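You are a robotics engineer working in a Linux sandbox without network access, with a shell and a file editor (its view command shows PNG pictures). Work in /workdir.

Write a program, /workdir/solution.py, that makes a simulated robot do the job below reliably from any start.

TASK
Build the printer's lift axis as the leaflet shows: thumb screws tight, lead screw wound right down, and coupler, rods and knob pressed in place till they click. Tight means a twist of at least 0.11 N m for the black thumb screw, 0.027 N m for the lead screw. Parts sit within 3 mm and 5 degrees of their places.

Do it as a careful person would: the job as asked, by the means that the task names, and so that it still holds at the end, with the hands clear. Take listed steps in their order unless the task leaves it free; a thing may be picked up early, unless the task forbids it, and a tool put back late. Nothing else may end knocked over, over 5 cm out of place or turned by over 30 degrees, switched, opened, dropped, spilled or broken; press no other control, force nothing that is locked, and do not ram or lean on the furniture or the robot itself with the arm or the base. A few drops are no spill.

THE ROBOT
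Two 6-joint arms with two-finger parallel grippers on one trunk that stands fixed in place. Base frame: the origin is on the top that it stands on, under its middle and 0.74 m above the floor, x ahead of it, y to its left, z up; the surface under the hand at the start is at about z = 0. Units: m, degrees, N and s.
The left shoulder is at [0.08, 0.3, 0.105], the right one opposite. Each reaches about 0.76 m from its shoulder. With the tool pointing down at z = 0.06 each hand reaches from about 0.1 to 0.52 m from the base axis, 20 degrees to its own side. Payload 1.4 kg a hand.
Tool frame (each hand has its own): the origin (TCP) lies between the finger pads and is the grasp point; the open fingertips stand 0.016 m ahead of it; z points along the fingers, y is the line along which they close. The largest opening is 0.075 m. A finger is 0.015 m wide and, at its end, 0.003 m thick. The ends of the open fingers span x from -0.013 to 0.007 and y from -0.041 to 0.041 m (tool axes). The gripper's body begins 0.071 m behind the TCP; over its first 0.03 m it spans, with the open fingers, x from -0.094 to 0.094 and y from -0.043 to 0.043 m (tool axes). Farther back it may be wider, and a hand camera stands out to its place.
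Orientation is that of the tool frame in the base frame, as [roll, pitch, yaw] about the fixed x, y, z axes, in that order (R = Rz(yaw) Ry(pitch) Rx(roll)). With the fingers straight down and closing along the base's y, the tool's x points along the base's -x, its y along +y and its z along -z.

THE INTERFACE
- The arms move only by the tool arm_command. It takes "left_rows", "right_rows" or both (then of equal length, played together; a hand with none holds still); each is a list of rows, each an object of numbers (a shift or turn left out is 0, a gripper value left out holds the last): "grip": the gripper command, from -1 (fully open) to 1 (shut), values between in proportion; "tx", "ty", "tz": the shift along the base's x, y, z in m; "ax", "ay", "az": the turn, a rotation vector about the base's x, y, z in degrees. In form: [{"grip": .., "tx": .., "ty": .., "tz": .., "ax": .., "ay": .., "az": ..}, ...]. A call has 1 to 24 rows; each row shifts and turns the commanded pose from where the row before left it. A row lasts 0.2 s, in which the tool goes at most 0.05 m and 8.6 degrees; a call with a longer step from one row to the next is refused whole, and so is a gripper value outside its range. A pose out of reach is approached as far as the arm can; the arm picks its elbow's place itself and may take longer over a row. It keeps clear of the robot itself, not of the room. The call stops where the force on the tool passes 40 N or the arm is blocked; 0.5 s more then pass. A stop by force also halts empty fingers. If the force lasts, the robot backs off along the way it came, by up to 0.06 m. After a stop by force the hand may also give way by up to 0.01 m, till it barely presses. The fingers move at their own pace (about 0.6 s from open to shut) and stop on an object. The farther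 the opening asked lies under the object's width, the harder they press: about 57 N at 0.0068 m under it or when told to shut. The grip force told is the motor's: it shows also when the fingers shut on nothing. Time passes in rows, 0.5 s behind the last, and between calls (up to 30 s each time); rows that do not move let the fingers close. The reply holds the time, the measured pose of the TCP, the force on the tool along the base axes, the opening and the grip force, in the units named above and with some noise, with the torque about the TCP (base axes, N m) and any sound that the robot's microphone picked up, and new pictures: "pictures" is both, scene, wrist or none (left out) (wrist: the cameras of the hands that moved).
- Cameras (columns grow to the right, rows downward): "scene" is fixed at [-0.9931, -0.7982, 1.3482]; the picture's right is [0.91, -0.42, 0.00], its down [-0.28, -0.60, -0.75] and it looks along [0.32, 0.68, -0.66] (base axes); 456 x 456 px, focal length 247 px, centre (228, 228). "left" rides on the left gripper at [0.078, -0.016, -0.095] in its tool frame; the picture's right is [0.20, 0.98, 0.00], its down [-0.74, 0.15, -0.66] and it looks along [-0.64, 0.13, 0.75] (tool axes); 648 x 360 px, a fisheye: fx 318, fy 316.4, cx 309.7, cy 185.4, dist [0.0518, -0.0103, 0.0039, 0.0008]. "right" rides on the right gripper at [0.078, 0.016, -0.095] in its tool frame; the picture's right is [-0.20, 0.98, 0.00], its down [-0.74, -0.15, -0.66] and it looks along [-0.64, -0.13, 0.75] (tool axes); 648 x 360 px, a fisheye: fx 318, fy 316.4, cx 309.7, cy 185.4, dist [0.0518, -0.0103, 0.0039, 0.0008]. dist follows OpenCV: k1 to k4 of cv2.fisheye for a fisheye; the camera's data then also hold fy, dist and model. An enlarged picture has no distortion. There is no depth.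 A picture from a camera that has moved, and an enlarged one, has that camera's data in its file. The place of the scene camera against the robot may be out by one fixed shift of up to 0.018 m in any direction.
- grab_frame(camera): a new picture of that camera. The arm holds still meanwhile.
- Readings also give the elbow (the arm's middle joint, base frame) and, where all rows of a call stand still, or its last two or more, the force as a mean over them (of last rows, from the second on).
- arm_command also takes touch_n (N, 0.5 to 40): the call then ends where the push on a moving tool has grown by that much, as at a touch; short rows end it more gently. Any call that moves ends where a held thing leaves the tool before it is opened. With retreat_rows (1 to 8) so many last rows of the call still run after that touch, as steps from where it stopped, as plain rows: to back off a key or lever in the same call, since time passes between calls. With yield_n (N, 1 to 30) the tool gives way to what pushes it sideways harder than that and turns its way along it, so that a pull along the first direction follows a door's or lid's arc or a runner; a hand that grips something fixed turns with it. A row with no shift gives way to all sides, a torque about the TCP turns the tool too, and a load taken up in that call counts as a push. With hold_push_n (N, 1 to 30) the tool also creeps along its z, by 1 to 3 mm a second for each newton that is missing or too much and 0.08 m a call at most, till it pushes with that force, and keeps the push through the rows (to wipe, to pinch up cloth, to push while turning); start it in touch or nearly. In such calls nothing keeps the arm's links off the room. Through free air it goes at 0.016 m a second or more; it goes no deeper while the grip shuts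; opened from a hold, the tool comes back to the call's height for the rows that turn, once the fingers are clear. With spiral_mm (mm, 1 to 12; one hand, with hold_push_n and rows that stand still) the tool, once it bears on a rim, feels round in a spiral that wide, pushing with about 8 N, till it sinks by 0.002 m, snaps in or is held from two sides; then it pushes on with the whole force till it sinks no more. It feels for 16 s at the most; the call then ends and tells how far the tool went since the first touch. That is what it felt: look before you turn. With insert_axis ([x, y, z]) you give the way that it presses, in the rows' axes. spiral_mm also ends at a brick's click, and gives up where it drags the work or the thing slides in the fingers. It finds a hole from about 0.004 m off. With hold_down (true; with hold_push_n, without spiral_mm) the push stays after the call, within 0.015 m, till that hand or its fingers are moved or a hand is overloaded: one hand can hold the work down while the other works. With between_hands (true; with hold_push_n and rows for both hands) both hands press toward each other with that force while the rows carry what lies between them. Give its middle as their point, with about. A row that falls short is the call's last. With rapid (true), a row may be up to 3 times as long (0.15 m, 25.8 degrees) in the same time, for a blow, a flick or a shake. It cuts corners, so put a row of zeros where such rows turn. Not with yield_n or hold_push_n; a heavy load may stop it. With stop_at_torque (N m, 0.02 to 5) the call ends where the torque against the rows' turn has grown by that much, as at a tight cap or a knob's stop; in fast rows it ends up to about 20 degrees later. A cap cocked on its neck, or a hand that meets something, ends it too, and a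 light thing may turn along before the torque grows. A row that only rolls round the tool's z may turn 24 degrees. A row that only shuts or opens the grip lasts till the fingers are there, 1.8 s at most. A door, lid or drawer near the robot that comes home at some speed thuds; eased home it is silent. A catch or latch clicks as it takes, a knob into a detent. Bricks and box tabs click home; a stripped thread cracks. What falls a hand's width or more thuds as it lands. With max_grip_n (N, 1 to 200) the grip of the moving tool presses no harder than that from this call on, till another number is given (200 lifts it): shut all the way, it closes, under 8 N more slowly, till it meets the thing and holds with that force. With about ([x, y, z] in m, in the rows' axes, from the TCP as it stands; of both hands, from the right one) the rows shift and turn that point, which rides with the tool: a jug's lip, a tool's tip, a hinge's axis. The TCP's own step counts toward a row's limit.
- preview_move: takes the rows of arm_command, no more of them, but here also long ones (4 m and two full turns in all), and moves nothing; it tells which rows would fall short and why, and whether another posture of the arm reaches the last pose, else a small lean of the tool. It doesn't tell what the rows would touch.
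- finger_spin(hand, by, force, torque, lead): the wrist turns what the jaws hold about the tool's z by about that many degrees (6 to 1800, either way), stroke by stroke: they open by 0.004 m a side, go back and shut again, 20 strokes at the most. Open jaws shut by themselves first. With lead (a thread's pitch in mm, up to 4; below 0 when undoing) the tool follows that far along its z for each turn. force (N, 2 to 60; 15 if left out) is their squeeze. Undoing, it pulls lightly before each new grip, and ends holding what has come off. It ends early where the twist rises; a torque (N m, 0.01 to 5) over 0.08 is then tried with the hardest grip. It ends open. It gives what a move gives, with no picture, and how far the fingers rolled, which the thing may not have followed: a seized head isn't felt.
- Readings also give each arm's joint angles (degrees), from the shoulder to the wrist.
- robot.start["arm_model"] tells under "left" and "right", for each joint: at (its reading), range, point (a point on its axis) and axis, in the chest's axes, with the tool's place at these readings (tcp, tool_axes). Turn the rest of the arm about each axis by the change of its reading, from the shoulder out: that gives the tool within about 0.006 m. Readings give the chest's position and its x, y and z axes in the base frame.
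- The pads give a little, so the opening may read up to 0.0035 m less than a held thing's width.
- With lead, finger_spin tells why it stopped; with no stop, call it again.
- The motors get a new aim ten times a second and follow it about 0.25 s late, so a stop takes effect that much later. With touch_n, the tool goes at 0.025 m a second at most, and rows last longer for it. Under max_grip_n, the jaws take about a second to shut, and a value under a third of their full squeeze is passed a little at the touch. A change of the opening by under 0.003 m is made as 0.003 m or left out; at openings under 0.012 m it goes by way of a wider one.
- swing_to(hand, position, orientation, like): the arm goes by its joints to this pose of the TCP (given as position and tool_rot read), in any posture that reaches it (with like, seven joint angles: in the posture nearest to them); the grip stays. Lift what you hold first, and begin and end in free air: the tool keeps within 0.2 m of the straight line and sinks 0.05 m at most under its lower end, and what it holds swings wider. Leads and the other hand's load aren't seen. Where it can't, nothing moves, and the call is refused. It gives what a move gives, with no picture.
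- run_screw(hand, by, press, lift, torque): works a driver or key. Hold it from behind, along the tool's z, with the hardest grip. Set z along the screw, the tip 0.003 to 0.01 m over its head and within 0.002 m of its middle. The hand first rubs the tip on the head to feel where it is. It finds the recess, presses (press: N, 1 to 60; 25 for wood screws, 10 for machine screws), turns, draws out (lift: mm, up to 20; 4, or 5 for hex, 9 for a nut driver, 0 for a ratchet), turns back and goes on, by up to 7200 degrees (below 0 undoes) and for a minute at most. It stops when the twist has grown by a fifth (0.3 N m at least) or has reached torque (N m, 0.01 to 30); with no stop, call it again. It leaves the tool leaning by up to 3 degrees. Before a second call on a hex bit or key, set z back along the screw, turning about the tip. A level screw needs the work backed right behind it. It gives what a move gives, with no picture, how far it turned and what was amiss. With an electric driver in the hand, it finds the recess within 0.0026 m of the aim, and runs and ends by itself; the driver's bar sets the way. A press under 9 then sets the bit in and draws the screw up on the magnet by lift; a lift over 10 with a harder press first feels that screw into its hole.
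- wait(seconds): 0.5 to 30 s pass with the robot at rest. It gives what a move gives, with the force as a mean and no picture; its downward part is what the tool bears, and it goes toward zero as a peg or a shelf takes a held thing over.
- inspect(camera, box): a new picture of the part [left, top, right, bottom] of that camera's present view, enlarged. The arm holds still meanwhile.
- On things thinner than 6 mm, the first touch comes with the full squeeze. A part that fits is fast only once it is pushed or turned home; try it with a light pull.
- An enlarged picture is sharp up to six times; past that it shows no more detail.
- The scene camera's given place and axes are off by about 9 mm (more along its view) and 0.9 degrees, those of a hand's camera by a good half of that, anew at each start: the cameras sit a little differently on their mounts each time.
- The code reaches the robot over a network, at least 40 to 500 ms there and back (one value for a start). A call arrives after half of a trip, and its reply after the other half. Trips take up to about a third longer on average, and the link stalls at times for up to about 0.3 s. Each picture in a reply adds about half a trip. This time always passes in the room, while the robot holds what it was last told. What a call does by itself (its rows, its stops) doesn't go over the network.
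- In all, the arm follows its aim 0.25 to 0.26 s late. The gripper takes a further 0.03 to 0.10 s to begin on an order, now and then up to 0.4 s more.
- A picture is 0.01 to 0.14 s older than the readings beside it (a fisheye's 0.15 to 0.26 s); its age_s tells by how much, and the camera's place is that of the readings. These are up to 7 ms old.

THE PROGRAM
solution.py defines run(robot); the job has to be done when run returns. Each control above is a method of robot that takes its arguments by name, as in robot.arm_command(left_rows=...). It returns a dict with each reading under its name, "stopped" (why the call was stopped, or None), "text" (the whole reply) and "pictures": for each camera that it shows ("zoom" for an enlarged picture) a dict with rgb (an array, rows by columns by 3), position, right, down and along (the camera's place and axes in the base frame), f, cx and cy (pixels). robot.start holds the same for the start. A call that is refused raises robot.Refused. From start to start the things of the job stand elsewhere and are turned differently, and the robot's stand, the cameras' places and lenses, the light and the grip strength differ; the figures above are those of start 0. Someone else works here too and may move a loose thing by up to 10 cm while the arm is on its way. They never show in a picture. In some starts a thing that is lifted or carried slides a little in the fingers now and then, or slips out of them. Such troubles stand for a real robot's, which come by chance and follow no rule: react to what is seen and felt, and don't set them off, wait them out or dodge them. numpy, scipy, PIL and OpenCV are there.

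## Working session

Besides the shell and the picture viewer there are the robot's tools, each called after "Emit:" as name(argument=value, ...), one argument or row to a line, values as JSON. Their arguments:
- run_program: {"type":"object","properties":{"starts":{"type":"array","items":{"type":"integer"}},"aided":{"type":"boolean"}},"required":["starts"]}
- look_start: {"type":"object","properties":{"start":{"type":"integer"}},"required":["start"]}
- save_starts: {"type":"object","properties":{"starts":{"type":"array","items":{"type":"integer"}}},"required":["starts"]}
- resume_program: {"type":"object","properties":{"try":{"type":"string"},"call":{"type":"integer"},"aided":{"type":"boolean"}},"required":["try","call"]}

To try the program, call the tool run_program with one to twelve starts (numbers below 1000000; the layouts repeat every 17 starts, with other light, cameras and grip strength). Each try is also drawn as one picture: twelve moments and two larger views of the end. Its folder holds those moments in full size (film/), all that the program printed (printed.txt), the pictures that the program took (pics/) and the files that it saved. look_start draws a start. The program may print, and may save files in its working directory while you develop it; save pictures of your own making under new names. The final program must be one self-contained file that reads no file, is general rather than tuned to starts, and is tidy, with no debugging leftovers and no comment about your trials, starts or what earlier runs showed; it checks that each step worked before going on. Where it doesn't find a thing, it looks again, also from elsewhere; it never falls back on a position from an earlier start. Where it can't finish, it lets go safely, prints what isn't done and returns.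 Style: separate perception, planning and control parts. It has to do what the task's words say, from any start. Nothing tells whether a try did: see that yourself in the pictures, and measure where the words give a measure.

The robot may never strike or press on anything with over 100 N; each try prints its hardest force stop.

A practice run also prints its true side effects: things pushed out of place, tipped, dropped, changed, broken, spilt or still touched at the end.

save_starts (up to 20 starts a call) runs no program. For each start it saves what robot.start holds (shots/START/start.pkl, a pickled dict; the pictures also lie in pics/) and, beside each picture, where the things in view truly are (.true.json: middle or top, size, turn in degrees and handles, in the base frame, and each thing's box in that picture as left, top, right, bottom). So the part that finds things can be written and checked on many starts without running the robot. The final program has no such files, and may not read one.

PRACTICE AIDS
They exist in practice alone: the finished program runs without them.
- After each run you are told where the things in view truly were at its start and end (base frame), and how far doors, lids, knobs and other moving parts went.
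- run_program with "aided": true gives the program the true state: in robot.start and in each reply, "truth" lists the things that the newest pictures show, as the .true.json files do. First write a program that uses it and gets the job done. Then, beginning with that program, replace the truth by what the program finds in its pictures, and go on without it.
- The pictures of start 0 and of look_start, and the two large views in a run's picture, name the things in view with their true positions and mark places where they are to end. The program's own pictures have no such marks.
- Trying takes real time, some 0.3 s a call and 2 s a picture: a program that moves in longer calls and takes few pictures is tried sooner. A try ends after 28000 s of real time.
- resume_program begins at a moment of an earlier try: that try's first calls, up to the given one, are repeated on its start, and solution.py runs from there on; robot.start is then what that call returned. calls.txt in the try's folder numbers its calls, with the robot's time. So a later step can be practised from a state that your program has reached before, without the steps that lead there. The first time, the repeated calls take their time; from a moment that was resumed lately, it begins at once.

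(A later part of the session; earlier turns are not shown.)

```bash
cd /workdir/dev/src; cat f_eyes.py f_map.py
```

```text
def picture_pose(picture):
    axes = np.array([picture['right'], picture['down'], picture['along']], float).T
    return frame(Rotation.from_matrix(axes).as_matrix(), picture['position'])


def table_tint(rgb):
    """The tones of the table's wood under a camera's colour cast."""
    tones = tones_of(cv2.blur(rgb, (5, 5)))[::4, ::4].reshape(-1, 3)
    wood = (tones[:, 0] > 0.05) & (tones[:, 0] < 0.45) & (tones[:, 1] < -0.25) & (tones[:, 1] > -0.8) & (tones[:, 2] > 3.8)
    return np.median(tones[wood, :2], 0) if wood.sum() > 50 else np.array([0.22, -0.45])


# A finger's silhouette as its camera sees it: ends (x, y from the pad, z) in mm, side, samples.
FINGER_EDGES = [((4.9, 3.12, 15.1), (4.9, 7.54, -9.3), 1, 18), ((4.9, 7.54, -9.3), (4.9, 23.6, -47.7), 1, 26),
                ((4.9, 23.6, -47.7), (4.9, 23.4, -56.0), 1, 4), ((3.9, 0, 16.6), (-7.1, 0, 16.6), -1, 8),
                ((-7.1, 0, 16.6), (-36.4, 1.7, -14.4), -1, 22), ((-36.4, 1.7, -14.4), (-57.5, 3.0, -39.4), -1, 12)]


def finger_outline(opening, T):
    points, tangents, inside_first = [], [], []
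    for side in (1, -1):
        for *ends, outward, count in FINGER_EDGES:
            a, b = ((np.array(end) * MM + [0, opening / 2, 0]) * [1, side, 1] for end in ends)
            p, t = along_line(a, b, norm(b - a) / count)
            across = np.cross(apply(T, p), t @ T[:3, :3].T) @ T[:3, :3]
            points.append(p)
            tangents.append(t)
            inside_first.append(across[:, 1] * side * outward > 0)
    first = np.concatenate(inside_first)
    return Outline(np.vstack(points), np.vstack(tangents), np.where(first, 'dark', ''),
                   np.where(first, '', 'dark'), np.ones(len(first)))


class Shot:
    """A wide picture with the readings of both arms at that time."""

    def __init__(self, hand, view, belief, link):
        self.hand, self.view = hand, view
        self.readings = {side: (belief.reading[side].copy(), belief.play[side].copy(), link.opening(side)) for side in HANDS}


LEAST_SAMPLES = 18


class Eyes:
    """Takes pictures with the hands' cameras and measures things in them."""

    def __init__(self, link, belief):
        self.link, self.belief = link, belief
        self.tint, self.lens = {}, {}
        for hand in HANDS:
            picture = link.robot.start['pictures'][hand]
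            self.tint[hand] = table_tint(picture['rgb'])
            self.lens[hand] = View(picture, self.tint[hand])
            mount = inverse(link.read_pose(hand)) @ picture_pose(picture)
            belief.put(camera_of(hand), hand, mount, spread(4, 0.45))
            belief.constrain('base', hand, link.read_pose(hand), np.linalg.inv(spread(9, 90)))

    def wide(self, hand):
        return View(self.link.picture(hand), self.tint[hand])

    def shot(self, hand):
        return Shot(hand, self.wide(hand), self.belief, self.link)

    def close(self, hand, points):
        """An enlarged picture that holds these points of the camera's frame, or None."""
        lens = self.lens[hand]
        pixels = lens.project(points)
        low, high = pixels.min(0) - 4, pixels.max(0) + 4
        grow = np.maximum(0, np.maximum(54, 0.7 * (high - low).max()) - (high - low)) / 2
        low, high = np.maximum(low - grow, 0), np.minimum(high + grow, [lens.width, lens.height])
        if (high - low).min() < 20 or (points[:, 2] < 0.02).all():
            return None
        return View(self.link.picture(hand, [int(v) for v in (*low, *high)]), self.tint[hand])

    def surroundings(self, hand, name):
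        """The other parts near a part, and the fingers, in a camera's frame."""
        to_camera = inverse(self.belief.pose(camera_of(hand)))
        centre = apply(to_camera @ self.belief.pose(name), middle_of(name))
        reach = norm(np.subtract(*bounds(shape_of(name)))) / 2
        others = []
        for other in self.belief.parts():
            if other != name:
                T = to_camera @ self.belief.pose(other)
                at = apply(T, middle_of(other))
                apart = norm(at - unit(centre) * np.clip(at @ unit(centre), 0, norm(centre) + 0.1))
                if apart < reach + norm(np.subtract(*bounds(shape_of(other)))) / 2:
                    others.append((shape_of(other), T))
        return others, [(finger_bodies(self.link.opening(h)), to_camera @ self.belief.pose(h)) for h in HANDS]

    def outliner(self, hand, name):
        solids, around = shape_of(name), self.surroundings(hand, name)
        spacing = np.clip(norm(np.subtract(*bounds(solids))) / 45, 0.001, 0.0035)
        return lambda T: visible_outline(solids, T, spacing, *around)

    def fit(self, hand, name, view, outline_at, least_support):
        guess, J, prior = self.belief.relative(camera_of(hand), name)
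        prior = 1.004 * prior + spread(0.08, 0.06)
        fit = fit_edges(view, outline_at, guess, prior)
        twist = to_twist(inverse(guess) @ fit.pose)
        surprise = float(np.sqrt(twist @ np.linalg.solve(prior, twist)))
        good = fit.support >= least_support and surprise < 7 if fit.samples >= LEAST_SAMPLES else None
        TRACE('fit', hand=hand, name=name, view=view, outline_at=outline_at, guess=guess, prior=prior, fit=fit, surprise=surprise, good=good)
        if good:
            cap = np.linalg.solve(np.eye(6) + fit.information @ (0.004 * prior), fit.information)
            self.belief.absorb(J, prior, twist, cap)
        return good

    def framed(self, hand, name):
        """An enlarged picture of the place where a part should be."""
        T, _, covariance = self.belief.relative(camera_of(hand), name)
        margin = min(0.03, 0.003 + 2 * np.sqrt(np.trace(covariance[:3, :3]) / 2))
        corners = corners_of(shape_of(name))
        return self.close(hand, apply(T, corners + margin * np.sign(corners - middle_of(name))))

    def measure(self, hand, name, view=None, least_support=0.45):
        """Looks at a part where it should be; tells whether it is there, or None if that place is hidden."""
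        outline_at, T = self.outliner(hand, name), self.belief.relative(camera_of(hand), name)[0]
        if edge_motion(view or self.lens[hand], outline_at(T), T)[3].sum() < LEAST_SAMPLES:
            return None
        view = view or self.framed(hand, name)
        return view and self.fit(hand, name, view, outline_at, least_support)

    def track(self, hands, name, doubts):
        """Measures a part that may have moved by one of these growing amounts."""
        for doubt in doubts:
            self.belief.loosen(name, doubt)
            results = [self.measure(hand, name) for hand in hands]
            if True in results or False not in results:
                return True in results or None
        return False

    def trial(self, hand, name, view, outline_at, change, doubt):
        """Fits a part as if it stood changed from where the belief has it, and leaves the belief as it is."""
        pose, _, covariance = self.belief.relative(camera_of(hand), name)
        return fit_edges(view, outline_at, pose @ change, carried(inverse(change), covariance) + doubt)

    def identify(self, hand, name, least_support=0.55):
        """Finds how a part lies on the table, where the belief holds only the spot under its heart."""
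        spot, reach = self.belief.relative(camera_of(hand), name)[0], reach_of(name) + 0.008
        box = np.array(list(itertools.product((-1, 1), (-1, 1), (0, 1)))) * [reach, reach, bounds(shape_of(name))[1][2]]
        view = self.close(hand, apply(spot, box))
        if view is None:
            return False
        outline_at, trials = self.outliner(hand, name), []
        for rest in resting_poses(name):
            yaws = yaws_of(name, rest, 30)
            doubt = carried(inverse(rest), spread(0.1, [0.1, 0.1, 13 if len(yaws) > 1 else 0.1]))
            doubt += spread(0.1, [0.1, 2 * is_lying(rest) + 0.1, 0.1], heart_of(name))
            for yaw in yaws:
                fit = self.trial(hand, name, view, outline_at, turn(Z, yaw) @ rest, doubt)
                turned = yaw_of(inverse(spot) @ fit.pose @ inverse(rest)) if len(yaws) > 1 else 0.0
                trials.append((fit.support * fit.samples / (fit.samples + 15), turn(Z, turned) @ rest, doubt))
        TRACE('identify', name=name, merits=sorted([(round(t[0], 2), round(lean_of(t[1])), round(yaw_of(t[1]))) for t in trials])[::-1][:4])
        _, change, doubt = max(trials, key=lambda trial: trial[0])
        self.belief.reframe(name, change)
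        self.belief.loosen(name, doubt / 3)
        return self.measure(hand, name, view=view, least_support=least_support)

    def choose(self, hand, name, places, view, least_support=0.55):
        """Finds a part at the best fitting of some places on its parent; the belief holds it at the parent's origin."""
        doubt = spread([0.4, 0.4, 0.6], [0.8, 0.8, 0.01])
        others = [(shape_of(other), self.belief.relative(camera_of(hand), other)[0]) for other in self.belief.parts() if other != name]
        outline_at = lambda T: visible_outline(shape_of(name), T, 0.0015, others, self.surroundings(hand, name)[1])
        fits = [self.trial(hand, name, view, outline_at, place, doubt) for place in places]
        TRACE('choose', name=name, merits=[(round(fit.support, 2), fit.samples) for fit in fits])
        self.belief.reframe(name, places[int(np.argmax([fit.support * fit.samples / (fit.samples + 15) for fit in fits]))])
        self.belief.loosen(name, doubt)
        return self.measure(hand, name, view=view, least_support=least_support)

    def teal_patches(self, hand, view):
        """Rays to the teal patches of a wide picture that are as large as the foot, largest first."""
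        teal = likeness('teal', view.tones(cv2.blur(view.smooth, (3, 3)))) > 0.5
        _, _, stats, centres = cv2.connectedComponentsWithStats(teal.astype(np.uint8))
        camera, rays = self.belief.pose(camera_of(hand)), view.rays(centres[1:])
        falling = -rays @ camera[2, :3]
        distances = (camera[2, 3] - 0.02) / np.maximum(falling, 1e-3)
        areas = stats[1:, 4] * (distances / view.focal[0]) ** 2 * (falling > 0.5)
        return [rays[i] * distances[i] for i in np.argsort(-areas)[:2] if 0.003 < areas[i] < 0.02]

    def spot_foot(self, hand, view):
        """Finds the foot in a wide picture while the arm's errors are not yet known."""
        camera = camera_of(hand)
        for patch in self.teal_patches(hand, view):
            before, new = self.belief.snapshot(), 'foot' not in self.belief.local
            if new:
                self.belief.put('foot', 'base', shift(*apply(self.belief.pose(camera), patch)[:2]), spread([80, 80, 0.1], 0.05))
            T = self.belief.relative(camera, 'foot')[0]
            sight, miss = unit(patch @ T[:3, :3]), unit(patch) * norm(apply(T, 0.02 * Z)) - apply(T, 0.02 * Z)
            if norm(miss) < 0.09:
                across = np.zeros((6, 6))
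                across[:3, :3] = (np.eye(3) - np.outer(sight, sight)) / 0.005 ** 2
                self.belief.constrain(camera, 'foot', moved(T, miss), across)
                if self.identify(hand, 'foot', 0.62) if new else self.measure(hand, 'foot', least_support=0.62):
                    return True
            self.belief.go_back(before)
        return False

    def measure_fingers(self, hand):
        opening = self.link.opening(hand)
        T = inverse(self.belief.local[camera_of(hand)])
        view = self.close(hand, apply(T, finger_outline(opening, T).points * [1, 1.15, 1] + [0, 0, 0.006]))
        return self.fit(hand, hand, view, lambda T: finger_outline(opening, T), 0.5)


def shades(view):
    """For each pixel of a wide picture, how much it looks like the table's wood and like each material."""
    tones = view.tones(view.smooth)
    red, blue, light = np.moveaxis(tones, -1, 0)
    woody = step(0.085 - np.abs(red), 0.02) * step(0.1 - np.abs(blue), 0.025) * step(0.13 - blue + red, 0.025)
    light = light - np.percentile(light[woody >= min(0.5, woody.max())], 65)
    found = {colour: likeness(colour, tones) for colour in ('teal', 'blue', 'gold')}
    warm, redder = likeness('red', tones), step(blue + 0.2, 0.08)
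    plain = np.clip(1 - warm - sum(found.values()), 0, 1)
    dark, neutral = step(-0.75 - light, 0.15), step(blue - red - 0.12, 0.03)
    return {**found, 'red': warm * redder, 'orange': warm * (1 - redder), 'wood': woody * step(light + 0.95, 0.12),
            'dark': plain * dark, 'white': plain * neutral * step(light + 0.45, 0.1), 'grey': plain * np.maximum(neutral, dark)}


class TableMap:
    """What several wide pictures agree on, over a grid on the table."""

    CELL = 0.0025

    def __init__(self, belief, shots, known):
        low, high = (-0.04, -0.62), (0.68, 0.62)
        self.low, self.views, self.levels = np.array(low), [], {}
        self.grid = np.stack(np.meshgrid(*(np.arange(a, b, self.CELL) for a, b in zip(low, high)), indexing='ij'), -1)
        for shot in shots:
            to_camera = inverse(belief.camera_then(shot.hand, *shot.readings[shot.hand][:2])[0])
            maps = shades(shot.view)
            seen = self.open_pixels(belief, shot, to_camera, known)
            self.views.append((shot.view, to_camera, np.stack([seen, *(seen * m for m in maps.values())], -1).astype(np.float32)))
        self.colours = list(maps)

    @staticmethod
    def open_pixels(belief, shot, to_camera, known):
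        """The pixels of a shot that neither the robot nor a known part covers."""
        view, seen = shot.view, np.ones(shot.view.rgb.shape[:2], np.uint8)

        def cover(points):
            if (points[:, 2] > 0.01).all():
                ways = (points[:, None] + np.linspace(0, 1, 4)[:, None, None, None] * (points - points[:, None])).reshape(-1, 3)
                cv2.fillConvexPoly(seen, cv2.convexHull(np.rint(view.project(ways)).astype(np.int32)), 0)

        for hand in HANDS:
            frames = to_camera @ belief.camera_then(hand, *shot.readings[hand][:2])[1]
            for side, first in itertools.product((-1, 1), range(len(FINGER_SECTIONS) - 1)):
                cover(apply(frames[6], finger_corners(shot.readings[hand][2], side, FINGER_SECTIONS[first:first + 2])))
            centres, radii = arm_balls(frames, hand_balls(hand))
            first = len(hand_balls(hand)) * (hand == shot.hand)
            for centre, radius in zip(centres[first:], radii[first:]):
                cover(centre + 1.25 * radius * BALL_POINTS)
        for name in known:
            for solid in shape_of(name):
                rim = solid.outline[::max(1, len(solid.outline) // 9)]
                cover(apply(to_camera @ belief.pose(name), [(*p, z) for p in rim for z in (solid.z0, solid.z1)]))
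        return cv2.erode(seen, np.ones((5, 5), np.uint8)).astype(np.float32)

    def votes(self, points):
        """For points in the room: in how many pictures each is seen, and in how many it has each colour."""
        total = 0.0
        for view, to_camera, layers in self.views:
            local = apply(to_camera, points)
            pixels = np.rint(view.project(local)).astype(int)
            usable = view.holds(pixels, 1) & (local[..., 2] > 0.04)
            weight = usable * np.clip((0.75 - np.linalg.norm(local, axis=-1)) / 0.25, 0, 1)
            pixels *= usable[..., None]
            total = total + weight[..., None].astype(np.float32) * layers[pixels[..., 1], pixels[..., 0]]
        return total[..., 0], dict(zip(self.colours, np.moveaxis(total[..., 1:], -1, 0)))

    def level(self, height):
        height = round(height / 0.004) * 0.004
        if height not in self.levels:
            self.levels[height] = self.votes(np.dstack([self.grid, np.full(self.grid.shape[:2], height)]))
        return self.levels[height]

    def candidates(self, name):
        """Merits and poses of the places where a part may rest, best first."""
        main, best = main_solid(name), np.zeros(self.grid.shape[:2], np.float32)
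        broad = [solid for solid in shape_of(name) if np.ptp(solid.outline[:, 0]) > 0.8 * np.ptp(main.outline[:, 0])]
        poses, choice = [], np.zeros(best.shape, int)
        for rest in resting_poses(name):
            low, high = np.sort(apply(rest, np.outer([broad[0].z0, broad[-1].z1], Z))[:, 2])
            height = (low + high) / 2 if is_lying(rest) else max(high - 0.005, (low + high) / 2)
            seen, votes = self.level(height)
            own = sum(votes[colour] for colour in LOOKS.get(kind_of(name), [main.colour])) / (seen + 0.3)
            bare = np.minimum(1, (votes['wood'] + 0.2) / (0.4 * seen + 0.2))
            for yaw in yaws_of(name, rest, 7.5 if main.z1 - main.z0 > 0.1 or symmetry_of(name) else 22.5):
                inside, ring = self.stencil(name, turn(Z, yaw) @ rest, height)
                merit = cv2.filter2D(own, -1, inside - 0.7 * ring) + 0.6 * (cv2.filter2D(bare, -1, ring) - 1)
                choice[merit > best], best = len(poses), np.maximum(best, merit)
                poses.append(turn(Z, yaw) @ rest)
        peaks = np.argwhere((best > 0.22) & (best == cv2.dilate(best, np.ones((11, 11)))))
        found = [(float(best[i, j]), shift(*self.grid[i, j]) @ poses[choice[i, j]]) for i, j in peaks]
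        return sorted(found, key=lambda candidate: -candidate[0])

    def stencil(self, name, pose, height):
        """Weights for the cells within a part's main body, and for a ring round the part."""
        cells = int((reach_of(name) + 0.01) / self.CELL)
        span = self.CELL * np.arange(-cells, cells + 1)
        points = np.array(list(itertools.product(span, span, [height])))
        blocks = blocks_of(name, pose)
        inside = np.min([block.distance(points) for block in blocks], 0) < -0.001
        gap = np.min([block.distance(np.c_[points[:, :2], np.full(len(points), block.pose[2, 3])]) for block in blocks], 0)
        return [(mask / mask.sum()).reshape(len(span), -1).astype(np.float32) for mask in (inside, (gap > 0.003) & (gap < 0.009))]

    def heights(self):
        """How high things may stand on each cell: till a picture shows wood through the room above it."""
        seen, votes = self.level(0.004)
        wood = votes['wood'] > 0.3 * seen
        on_table_ = cv2.erode((wood[np.abs(self.grid[:, 0, 0] - 0.22) < 0.12].mean(0) > 0.3).astype(np.uint8), np.ones((21, 1)))[:, 0] > 0
        standing = ((seen > 0.9) | (self.grid[..., 0] > 0.56)) & ~wood & on_table_
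        standing = cv2.morphologyEx(standing.astype(np.uint8), cv2.MORPH_OPEN, np.ones((3, 3))) > 0
        heights = 0.012 * standing
        for height in np.arange(0.012, 0.28, 0.01):
            count, colours = self.votes(np.c_[self.grid[standing], np.full(standing.sum(), height)])
            blind = (count < 0.5) & (self.grid[standing][:, 0] < 0.35)
            standing[standing] = (colours['wood'] < np.maximum(0.7, 0.2 * count)) & ~blind
            heights[standing] = height + 0.01
        return np.minimum(cv2.morphologyEx(heights, cv2.MORPH_CLOSE, np.ones((5, 5))), self.leaflet_slopes(heights > 0))

    def leaflet_slopes(self, covered):
        """The greatest height on each cell that the leaflets have, which lean back from their front edges."""
        seen, votes = self.level(0.004)
        limit = np.full(covered.shape, np.inf)
        paper = cv2.morphologyEx(covered.astype(np.uint8), cv2.MORPH_OPEN, np.ones((31, 31)))
        count, labels = cv2.connectedComponents(paper)
        for label in range(1, count):
            sheet = labels == label
            if votes['white'][sheet].sum() > 0.4 * seen[sheet].sum():
                sheet = covered & (cv2.dilate(sheet.astype(np.uint8), np.ones((9, 41))) > 0)
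                front = cv2.erode(np.where(sheet, self.grid[..., 0], 9.0).min(0), np.ones((21, 1)))[:, 0]
                limit[sheet] = np.maximum(0.02, 0.03 + 2.4 * (self.grid[..., 0] - front))[sheet]
        return limit


LOOKS = {'motor': ['grey'], 'stand': ['grey'], 'rod': ['grey'], 'lead screw': ['grey'], 'carriage': ['orange', 'red', 'gold'],
         'strap': ['orange', 'red']}
BALL_POINTS = unit([p for p in itertools.product((-1, 0, 1), repeat=3) if sum(map(abs, p)) in (1, 3)])
```

```bash
cd /workdir/dev/src; cat g_plan.py g_tgrasp.py
```

```text
# ======================================================================================
# Planning
# ======================================================================================

class Block:
    """A box or an upright cylinder (in its own frame) that the arms keep clear of."""

    def __init__(self, pose, half, is_round=False):
        self.pose, self.half, self.is_round = pose, np.array(half, float), is_round
        self.extent = np.abs(pose[:3, :3]) @ self.half

    def distance(self, points):
        over = np.abs((points - self.pose[:3, 3]) @ self.pose[:3, :3])
        if self.is_round:
            over = np.c_[np.hypot(over[:, 0], over[:, 1]) - self.half[0], over[:, 2] - self.half[2]]
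        else:
            over -= self.half
        return np.sqrt((np.maximum(over, 0) ** 2).sum(1)) + np.minimum(over.max(1), 0)


class Clutter:
    """All that stands on the table beside the known parts, from its height on each cell of a map."""

    def __init__(self, table):
        ground = np.c_[table.grid.reshape(-1, 2), np.zeros(table.grid.size // 2)]
        own = np.min([block.distance(ground) for block in TRUNK], 0).reshape(table.grid.shape[:2]) < 0.025
        heights, self.cell = cv2.dilate(table.heights() * ~own, np.ones((2, 2)))[1::2, 1::2], 2 * table.CELL
        self.low, levels = np.r_[table.low + table.CELL / 2, 0.0], np.arange(0, 0.33, self.cell)
        self.field = distance_transform_edt(heights[..., None] <= levels) * self.cell - self.cell / 2
        self.extent = (np.array(self.field.shape) - 1) * self.cell / 2
        self.pose = shift(*self.low + self.extent)

    def distance(self, points):
        return map_coordinates(self.field, ((points - self.low) / self.cell).T, order=1, mode='nearest')


def blocks_of(name, pose):
    found = []
    for solid in shape_of(name):
        low, high = bounds([solid])
        found.append(Block(pose @ shift(*(low + high) / 2), (high - low) / 2, solid.circle is not None))
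    return found


TRUNK = [Block(shift(0, 0, 0.25), (0.042, 0.042, 0.25), True),
         Block(np.eye(4), (0.062, 0.062, 0.015), True),
         *(Block(shift(*shoulder(hand)), (0.055, 0.055, 0.06), True) for hand in HANDS),
         *(Block(shift(*shoulder(hand)), (0.038, 0.102, 0.012)) for hand in HANDS)]
WIDE_BERTH = 0.03


def gaps(centres, radii, blocks):
    """How far each ball is from the table and the blocks, up to a wide berth."""
    points, radius = centres.reshape(-1, 3), np.broadcast_to(radii, centres.shape[:-1]).ravel()
    gap = np.minimum(points[:, 2] - radius, WIDE_BERTH)
    if len(points):
        reach = radius + WIDE_BERTH
        low, high = (points - reach[:, None]).T.copy(), (points + reach[:, None]).T.copy()
        least, most = low.min(1), high.max(1)
        for block in blocks:
            a, b = block.pose[:3, 3] - block.extent, block.pose[:3, 3] + block.extent
            if (b > least).all() and (a < most).all():
                near = np.flatnonzero((low[2] < b[2]) & (low[0] < b[0]) & (high[0] > a[0])
                                      & (low[1] < b[1]) & (high[1] > a[1]))
                gap[near] = np.minimum(gap[near], block.distance(points[near]) - radius[near])
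    return gap.reshape(centres.shape[:-1])


def body_balls(belief, hand, q, opening):
    """Balls of an arm at one or more postures, as the other arm must avoid them."""
    fingers = finger_balls(opening)
    centres, radii = arm_balls(belief.frames(hand, q), np.vstack([fingers[-26:], fingers[:20:3], hand_balls(hand)]))
    return centres.reshape(-1, 3), np.broadcast_to(radii, centres.shape[:-1]).ravel()


class Space:
    """The room as one arm meets it, with its fingers at some opening and perhaps a part in them."""

    def __init__(self, belief, hand, blocks, opening, cargo=None, other=None):
        self.belief, self.hand, self.blocks, self.other = belief, hand, blocks + TRUNK, other
        self.fingers = finger_balls(opening)
        self.on_tool = np.vstack([self.fingers, hand_balls(hand)] + ([] if cargo is None else [cargo]))

    def slack(self, q):
        """Degrees left to the nearest joint limit; negative beyond it."""
        reading = q - self.belief.errors[self.hand][0]
        return np.nan_to_num(np.minimum(reading - LOWEST, HIGHEST - reading).min(-1), nan=-90.0)

    def clearance(self, q):
        """The least gap between the arm and anything else, for each posture. The body needs more."""
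        q = np.atleast_2d(q)
        centres, radii = arm_balls(self.belief.frames(self.hand, q), self.on_tool)
        count = len(self.on_tool)
        moving = np.r_[:count, count + 4:len(radii)]
        gap = gaps(centres[:, moving], radii[moving], self.blocks).min(1)
        gap = np.minimum(gap, wrist_reach(q) - 0.055)
        coarse = np.r_[:len(self.fingers):5, len(self.fingers):count]
        own = np.r_[count + 1:count + 5]
        apart = np.linalg.norm(centres[:, coarse, None] - centres[:, None, own], axis=-1)
        gap = np.minimum(gap, (apart - radii[coarse, None] - radii[own]).min((1, 2)) - 0.01)
        if self.other is not None:
            mine = np.r_[coarse, count + 3:len(radii)]
            apart = cdist(centres[:, mine].reshape(-1, 3), self.other[0]) - self.other[1]
            gap = np.minimum(gap, (apart.min(1).reshape(len(q), -1) - radii[mine]).min(1) - 0.02)
        return gap

    def postures(self, poses, least_slack=2.0):
        """Joint angles and clearance for tool poses; the clearance is -1 out of reach."""
        q = self.belief.solve(self.hand, poses)
        gap = np.full(q.shape[:-1], -1.0)
        reachable = self.slack(q) >= least_slack
        if reachable.any():
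            chosen = q[reachable]
            gap[reachable] = np.concatenate([self.clearance(chosen[i:i + 400]) for i in range(0, len(chosen), 400)])
        return q, gap

    def route(self, start, goal, berth=0.018):
        """Postures that lead from start to goal in straight legs of the joints, or None."""
        rng = np.random.default_rng(0)
        ends = self.clearance(np.array([start, goal]))
        nodes = np.array([start, goal])
        blocked, free = set(), set()
        for count in (0, 30, 90, 200):
            nodes = np.vstack([nodes, self.stepping_stones(start, goal, count, berth, rng)])
            length = cdist(nodes * JOINT_SWEEP, nodes * JOINT_SWEEP) + 0.03
            for a, b in blocked:
                length[a, b] = length[b, a] = 0
            for _ in range(150):
                before = dijkstra(length, indices=1, return_predecessors=True)[1]
                if before[0] < 0:
                    break
                way = [0]
                while way[-1] != 1:
                    way.append(before[way[-1]])
                for a, b in zip(way, way[1:]):
                    if (a, b) not in free:
                        needs = [min(berth, ends[n] - 0.002) if n < 2 else berth for n in (a, b)]
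                        if not self.passable(nodes[a], nodes[b], needs, berth):
                            blocked.add((a, b))
                            length[a, b] = length[b, a] = 0
                            break
                        free.add((a, b))
                else:
                    return nodes[way[1:]]
        return None

    def passable(self, a, b, needs, berth):
        length = norm((b - a) * JOINT_SWEEP)
        share = np.linspace(0, 1, 3 + int(length / 0.012))
        needed = np.minimum(berth, np.minimum(needs[0] + 0.15 * length * share, needs[1] + 0.15 * length * (1 - share)))
        return bool((self.clearance(a + np.outer(share, b - a)) >= needed).all())

    def stepping_stones(self, start, goal, count, berth, rng):
        if not count:
            return np.zeros((0, 6))
        share = np.clip(rng.uniform(-0.4, 1.4, (count, 1)), 0, 1)
        lifted = rng.uniform([-25, -50, -40, -45, -20, -25], [25, 5, 25, 20, 20, 25], (count, 6))
        q = start + share * (goal - start) + lifted * rng.uniform(0.2, 1.2, (count, 1))
        ends = self.belief.frames(self.hand, np.array([start, goal]))[:, 6]
        above = [moved(T, rise * Z) for T in ends for rise in (0.03, 0.06, 0.1)] if count < 50 else ends
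        q = np.vstack([q, self.belief.solve(self.hand, np.array(above))])
        q = q[self.slack(q) > 2]
        return q[self.clearance(q) >= berth] if len(q) else q


JOINT_SWEEP = np.radians([0.35, 0.4, 0.38, 0.27, 0.2, 0.14])


def viewing_poses(mount, target, distances, elevations, azimuths, offsets=(14.0,), rolls=(0.0,)):
    """Tool poses whose camera sees the target from these places, so many degrees past the fingertips."""
    d, elevation, azimuth, offset, roll = (g.ravel() for g in np.meshgrid(distances, elevations, azimuths, offsets, rolls))
    sight = Rotation.from_euler('ZYX', np.c_[azimuth, elevation, roll], degrees=True)
    axis = sight * Rotation.from_euler('Y', -offset[:, None], degrees=True)
    camera = np.tile(np.eye(4), (len(d), 1, 1))
    camera[:, :3, :3] = axis.as_matrix() @ np.c_[Y, Z, X]
    camera[:, :3, 3] = target - d[:, None] * sight.apply(X)
    return camera @ inverse(mount)


class Hold:
    """A way to pinch a part: its width there, the heights and sideways places of the pinch (best first)
    and how much wider the fingers open to take it; all in mm. An endwise pinch closes along the part's axis."""

    TILTS = np.array([0, 10, 20, 26, 32, 38, 44, 50, 55, 60, 70, 80, 90, 105, 120, 135, 150])

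    def __init__(self, width, heights, places=(0,), spare=13, endwise=False):
        self.width, self.heights, self.places = width * MM, np.array(heights) * MM, np.array(places) * MM
        self.spare, self.endwise = spare * MM, endwise

    def narrow(self):
        return Hold(self.width / MM, self.heights / MM, self.places / MM, spare=6)

    def grasps(self, lean):
        """Tool poses in the frame of a part that leans so far, and their costs."""
        tilts = self.TILTS[np.abs(self.TILTS - lean) <= 48]
        depths = np.array([0, 2, 3.5, 5] if 45 < lean < 135 else [0]) * MM
        options = list(itertools.product(enumerate(self.heights), self.places, np.union1d(tilts, -tilts), depths))
        across = turn(X, 90) if self.endwise else np.eye(4)
        return (np.array([shift(place, 0, height) @ across @ turn(Y, -tilt) @ DOWN @ shift(*-PINCH - depth * Z)
                          for (_, height), place, tilt, depth in options]),
                np.array([0.25 * rank + 40 * abs(place) + 300 * depth for (rank, _), place, _, depth in options]))


HOLDS = {
    'foot': Hold(54, (19,), (36, -36, 42, -42)),
    'motor': Hold(42, (30, 32.5)),
    'strap': Hold(34, (8.6, 9.4), (0, 18, -18)),
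    'screw': Hold(17, (27,)),
    'coupler': Hold(19, (15, 18)),
    'rod': Hold(10, (108, 116, 100, 125, 135)),
    'sleeve': Hold(20, (48, 54, 40, 30, 20, 12)),
    'carriage': Hold(34, (9.2, 10), (0, 22, -22)),
    'bushing': Hold(21, (20.5,)),
    'lead screw': Hold(8, (85, 95, 105, 75, 65)),
    'top block': Hold(34, (9.5, 11), (0, 22, -22)),
    'knob': Hold(26, (9.5, 11)),
}
WEIGHTS = {'foot': 2.0, 'motor': 2.7, 'rod': 1.0, 'carriage': 0.5, 'lead screw': 0.5, 'top block': 0.5}
BACK_OFF, SPARE_TO_LEAVE, HOVER = 0.045, 0.008, 0.016


def hold_of(name):
    return HOLDS[kind_of(name)]


def holds_for(name, pose):
    """The usual hold of a part, then those for one that lies close to something."""
    length = bounds(shape_of(name))[1][2] / MM
    holds = [hold_of(name), hold_of(name).narrow()]
    if 80 < lean_of(pose) < 100 and length < 62:
        holds.append(Hold(length, (length / 2,), spare=9, endwise=True))
    return holds


def lift_for(name):
    """How far a part is raised to be free of what it stood in."""
    return 0.032 if kind_of(name) in ('rod', 'lead screw', 'screw') else 0.02


def spins_of(name, pose):
    """The turns about its axis under which a part at this pose looks the same and can be pinched level."""
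    count, first = symmetry_of(name) or 24, 0.0
    if is_lying(pose):
        count, first = 2, 0.0 if symmetry_of(name) else heading(pose[2, :2])
    return np.array([turn(Z, first + 360 * k / count) for k in range(count)])


class Seat:
    """Where a part is to go and how it gets there; heights are in mm above that place.

    At each entry the part meets something narrow, at its rest it stops by its own weight, and it may
    be let go by as much as its fall above that. The guides are the parts that it is fitted to."""

    def __init__(self, pose, entries=(), guides=(), rest=0, fall=0, push=0, thread=None, parent='foot'):
        self.pose, self.parent, self.guides, self.push, self.thread = pose, parent, guides, push, thread
        self.entries, self.rest, self.fall = np.array(entries) * MM, rest * MM, fall * MM
        self.top = max(self.entries, default=0.0)

    def falls(self):
        return [fall for fall in np.array([0, 5, 10, 16, 24, 34, 46]) * MM if fall <= self.fall]


class Thread:
    """A thread's pitch in mm, the squeeze of the fingers that wind it and the twist that makes it tight."""

    def __init__(self, pitch, squeeze, tight):
        self.pitch, self.squeeze, self.tight = pitch * MM, squeeze, tight


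class Move:
    """A planned way to take a part: by which hand, under which spin of the part, and where it will be left."""

    def __init__(self, cost, hand, hold, grasp, spin, seat):
        self.cost, self.hand, self.hold, self.grasp, self.spin, self.seat = cost, hand, hold, grasp, spin, seat


def station_costs(full, bare, poses, rises, push):
    """For tool poses at which a part is taken or left: how poor each is; inf where it can't be done.

    The open hand must be able to back off, the hand with the part to stand so much higher, and the
    motors to aim far enough for the push."""
    stops = [(full, poses @ shift(z=-back)) for back in (0, 0.015, BACK_OFF)]
    stops += [(bare, moved(poses, rise * Z)) for rise in rises]
    cost = (np.degrees(np.arccos(np.clip(-poses[:, 2, 2], -1, 1))) / 32) ** 2
    alive = np.flatnonzero(np.all([full.slack(full.belief.solve(full.hand, stop)) > 1.5 for _, stop in stops], 0))
    if push and len(alive):
        q = full.belief.solve(full.hand, poses[alive])
        ahead = yielding(full.hand, q, push)
        cost[alive] += 0.4 * np.maximum(0, 2 - full.slack(q + ahead)) + 0.03 * np.abs(ahead).max(1)
    for space, stop in stops:
        q, gap = space.postures(stop[alive], 1.5)
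        good = gap >= 0.0008
        alive, q, gap = alive[good], q[good], gap[good]
        cost[alive] += 0.6 * np.exp(-gap / 0.003) + 0.5 * np.exp(-space.slack(q) / 4) + 0.1 * (q[:, 4] / 40) ** 2
    result = np.full(len(poses), np.inf)
    result[alive] = cost[alive]
    return result


class Planner:
    """Chooses hands, grasps, viewpoints and spots on the table."""

    def __init__(self, link, belief):
        self.link, self.belief, self.clutter = link, belief, list(UNSEEN)

    def parts(self, without=None):
        return [block for name in self.belief.parts() if name != without for block in blocks_of(name, self.belief.pose(name))]

    def blocks(self, without=None):
        return self.clutter + self.parts(without)

    def body(self, hand, postures=()):
        q = np.vstack([self.belief.true_joints(hand), *postures])
        return body_balls(self.belief, hand, q, self.link.opening(hand))

    def space(self, hand, others_postures=()):
        """The room as it is now, and with the other arm also at these postures."""
        held, cargo = self.belief.held_by(hand), None
        if held:
            cargo = part_balls(held)
            cargo[:, :3] = apply(self.belief.local[held], cargo[:, :3])
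        return Space(self.belief, hand, self.blocks(held), self.link.opening(hand), cargo,
                     self.body(OTHER[hand], others_postures))

    def stations(self, hand, name, pose, grasps, rises, opening, push=0):
        """For each grasp: the cost of taking or leaving a part at a pose, and the best spin for it."""
        spins, blocks = spins_of(name, pose), self.blocks(name)
        full = Space(self.belief, hand, blocks + blocks_of(name, pose), opening)
        poses = (pose @ spins @ grasps[:, None]).reshape(-1, 4, 4)
        cost = station_costs(full, Space(self.belief, hand, blocks, opening), poses, rises, push).reshape(-1, len(spins))
        return cost.min(1), spins[cost.argmin(1)]

    def taking(self, hand, name, pose, hold, grasps):
        return self.stations(hand, name, pose, grasps, [lift_for(name)], hold.width + hold.spare)

    def leaving(self, hand, name, seat, hold, grasps):
        """For each grasp: the cost of bringing a part to its seat, its spin there and the height it is let go at."""
        cost, spins = np.full(len(grasps), np.inf), np.tile(np.eye(4), (len(grasps), 1, 1))
        heights = np.zeros(len(grasps))
        for fall in seat.falls():
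            open_ = np.flatnonzero(cost > 90 * fall + 1)
            if len(open_):
                height = (0.0 if seat.push else seat.rest) + fall
                rises = np.linspace(0, seat.top + HOVER - height, 2 + int(seat.top / 0.04))[1:]
                pose = moved(self.belief.pose(seat.parent) @ seat.pose, height * Z)
                new, spin = self.stations(hand, name, pose, grasps[open_], rises, hold.width + SPARE_TO_LEAVE, seat.push)
                better = new + 90 * fall < cost[open_]
                chosen = open_[better]
                cost[chosen], spins[chosen], heights[chosen] = new[better] + 90 * fall, spin[better], height
        return cost, spins, heights

    def direct(self, name, pose, seat, hold):
        """The best way to bring a part from a pose to a seat in one hand, or None."""
        grasps, costs = hold.grasps(lean_of(pose))
        moves = []
        for hand in HANDS:
            take, spins = self.taking(hand, name, pose, hold, grasps)
            possible = np.flatnonzero(np.isfinite(take))
            if len(possible):
                total = (costs + take)[possible] + self.leaving(hand, name, seat, hold, grasps[possible])[0]
                best = possible[total.argmin()]
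                moves.append(Move(total.min(), hand, hold, grasps[best], spins[best], seat))
        return min((move for move in moves if move.cost < np.inf), key=lambda move: move.cost, default=None)

    def free_spots(self, name):
        """A few spots on the table with room for a part, near it and in good reach."""
        grid = np.array(list(itertools.product(np.arange(0.1, 0.46, 0.015), np.arange(-0.48, 0.48, 0.015), [0.008])))
        room = np.min([block.distance(grid) for block in self.blocks(name) + TRUNK], 0)
        spare = room - reach_of(name)
        wishes = [self.belief.pose(name)[:2, 3], (0.28, 0.0), (0.38, 0.0), (0.32, 0.2), (0.32, -0.2), (0.2, 0.1), (0.2, -0.1)]
        cost = cdist(wishes, grid[:, :2]) + 4 * np.maximum(0, 0.035 - spare) + (spare < 0.008)
        return grid[np.unique(cost.argmin(1)), :2]

    def relay(self, name, seat, hold):
        """The best move to a spot on the table from which a part can be brought on to its seat, or None."""
        pose, moves = self.belief.pose(name), []
        for spot, rest in itertools.product(self.free_spots(name), resting_poses(name)):
            for yaw in yaws_of(name, rest, 30 if symmetry_of(name) else 45):
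                if lean_of(rest) < 120 and heart_of(name)[2] * rest[2, 2] < 2 * hold_of(name).width:
                    via = on_table(*spot, yaw) @ rest
                    onward = self.direct(name, via, seat, hold_of(name))
                    first = onward and self.direct(name, pose, Seat(via, parent='base'), hold)
                    if first:
                        first.cost = 0.5 * first.cost + onward.cost + 2
                        moves.append(first)
        return min(moves, key=lambda move: move.cost, default=None)

    def transfer(self, name, seat):
        """The next move that brings a part toward its seat."""
        pose = self.belief.pose(name)
        for hold in holds_for(name, pose):
            grasps = hold.grasps(lean_of(pose))[0]
            if any(np.isfinite(self.taking(hand, name, pose, hold, grasps)[0]).any() for hand in HANDS):
                moves = [None if hold.endwise else self.direct(name, pose, seat, hold)]
                if moves[0] is None or moves[0].cost > 9:
                    moves.append(self.relay(name, seat, hold))
                if any(moves):
                    return min(filter(None, moves), key=lambda move: move.cost)
        return None

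    def lookouts(self, hand, target, distances, elevations, others_postures=(), berth=0.022, tried=()):
        """Postures from which a hand's camera sees a point, and how poor each is."""
        poses = viewing_poses(self.belief.local[camera_of(hand)], target, distances, elevations,
                              np.arange(0, 360, 12), (8, 17), (-22, 0, 22))
        space = self.space(hand, others_postures)
        q, gap = space.postures(poses, 3)
        q, eye = q[gap > berth], (poses[gap > berth] @ self.belief.local[camera_of(hand)])[:, :3, 3]
        distance = np.linalg.norm(eye - target, axis=1)
        sight = target + unit(eye - target)[:, None] * np.array([12, 18, 25, 33, 42, 52, 64, 78, 94, 112, 135])[:, None] * MM
        hidden = (gaps(sight, 0.002, space.blocks) < 0).any(1)
        shaded = (cdist(sight[:, 3:].reshape(-1, 3), space.other[0]) < space.other[1] + 0.012).any(1).reshape(-1, 8).any(1)
        cost = 2.0 * hidden + 3.0 * shaded + 6 * distance + np.linalg.norm((q - self.belief.true_joints(hand)) * JOINT_SWEEP, axis=1)
        for place in tried:
            cost += 3 * np.exp(-(np.linalg.norm(unit(eye - target) - unit(place - target), axis=1) / 0.5) ** 2)
        return q, cost

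    def strokes(self, name, hands):
        """The hand, grasp and tool headings that wind a screw farthest in one stroke, or None."""
        axis, hold, best = frame(origin=self.belief.pose(name)[:3, 3]), hold_of(name), (0.0, None)
        grasps, costs = hold.grasps(0.0)
        angles = np.arange(0, -360, -10.0)
        poses = axis @ np.array([turn(Z, angle) for angle in angles]) @ grasps[:, None]
        for hand in hands:
            space = Space(self.belief, hand, self.blocks(), hold.width + SPARE_TO_LEAVE + 0.002)
            q, gap = space.postures(poses, 4)
            free = (gap > 0.0008) & (space.postures(moved(poses, -0.005 * Z), 4)[1] > -0.005)
            onward = free & np.roll(free, -1, 1) & (np.abs(np.roll(q, -1, 1) - q).max(2) < 25)
            for grasp, cost, row in zip(grasps, costs, onward):
                lengths = [np.r_[np.roll(row, -first), False].argmin() for first in range(len(row))]
                first = int(np.argmax(lengths))
                merit = lengths[first] / (1 + 0.1 * cost + (180 - lean_of(grasp)) / 100)
                if lengths[first] > 2 and merit > best[0]:
                    best = (merit, (hand, grasp, angles[first] - 10 * np.arange(lengths[first] + 1)))
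        return best[1]
```

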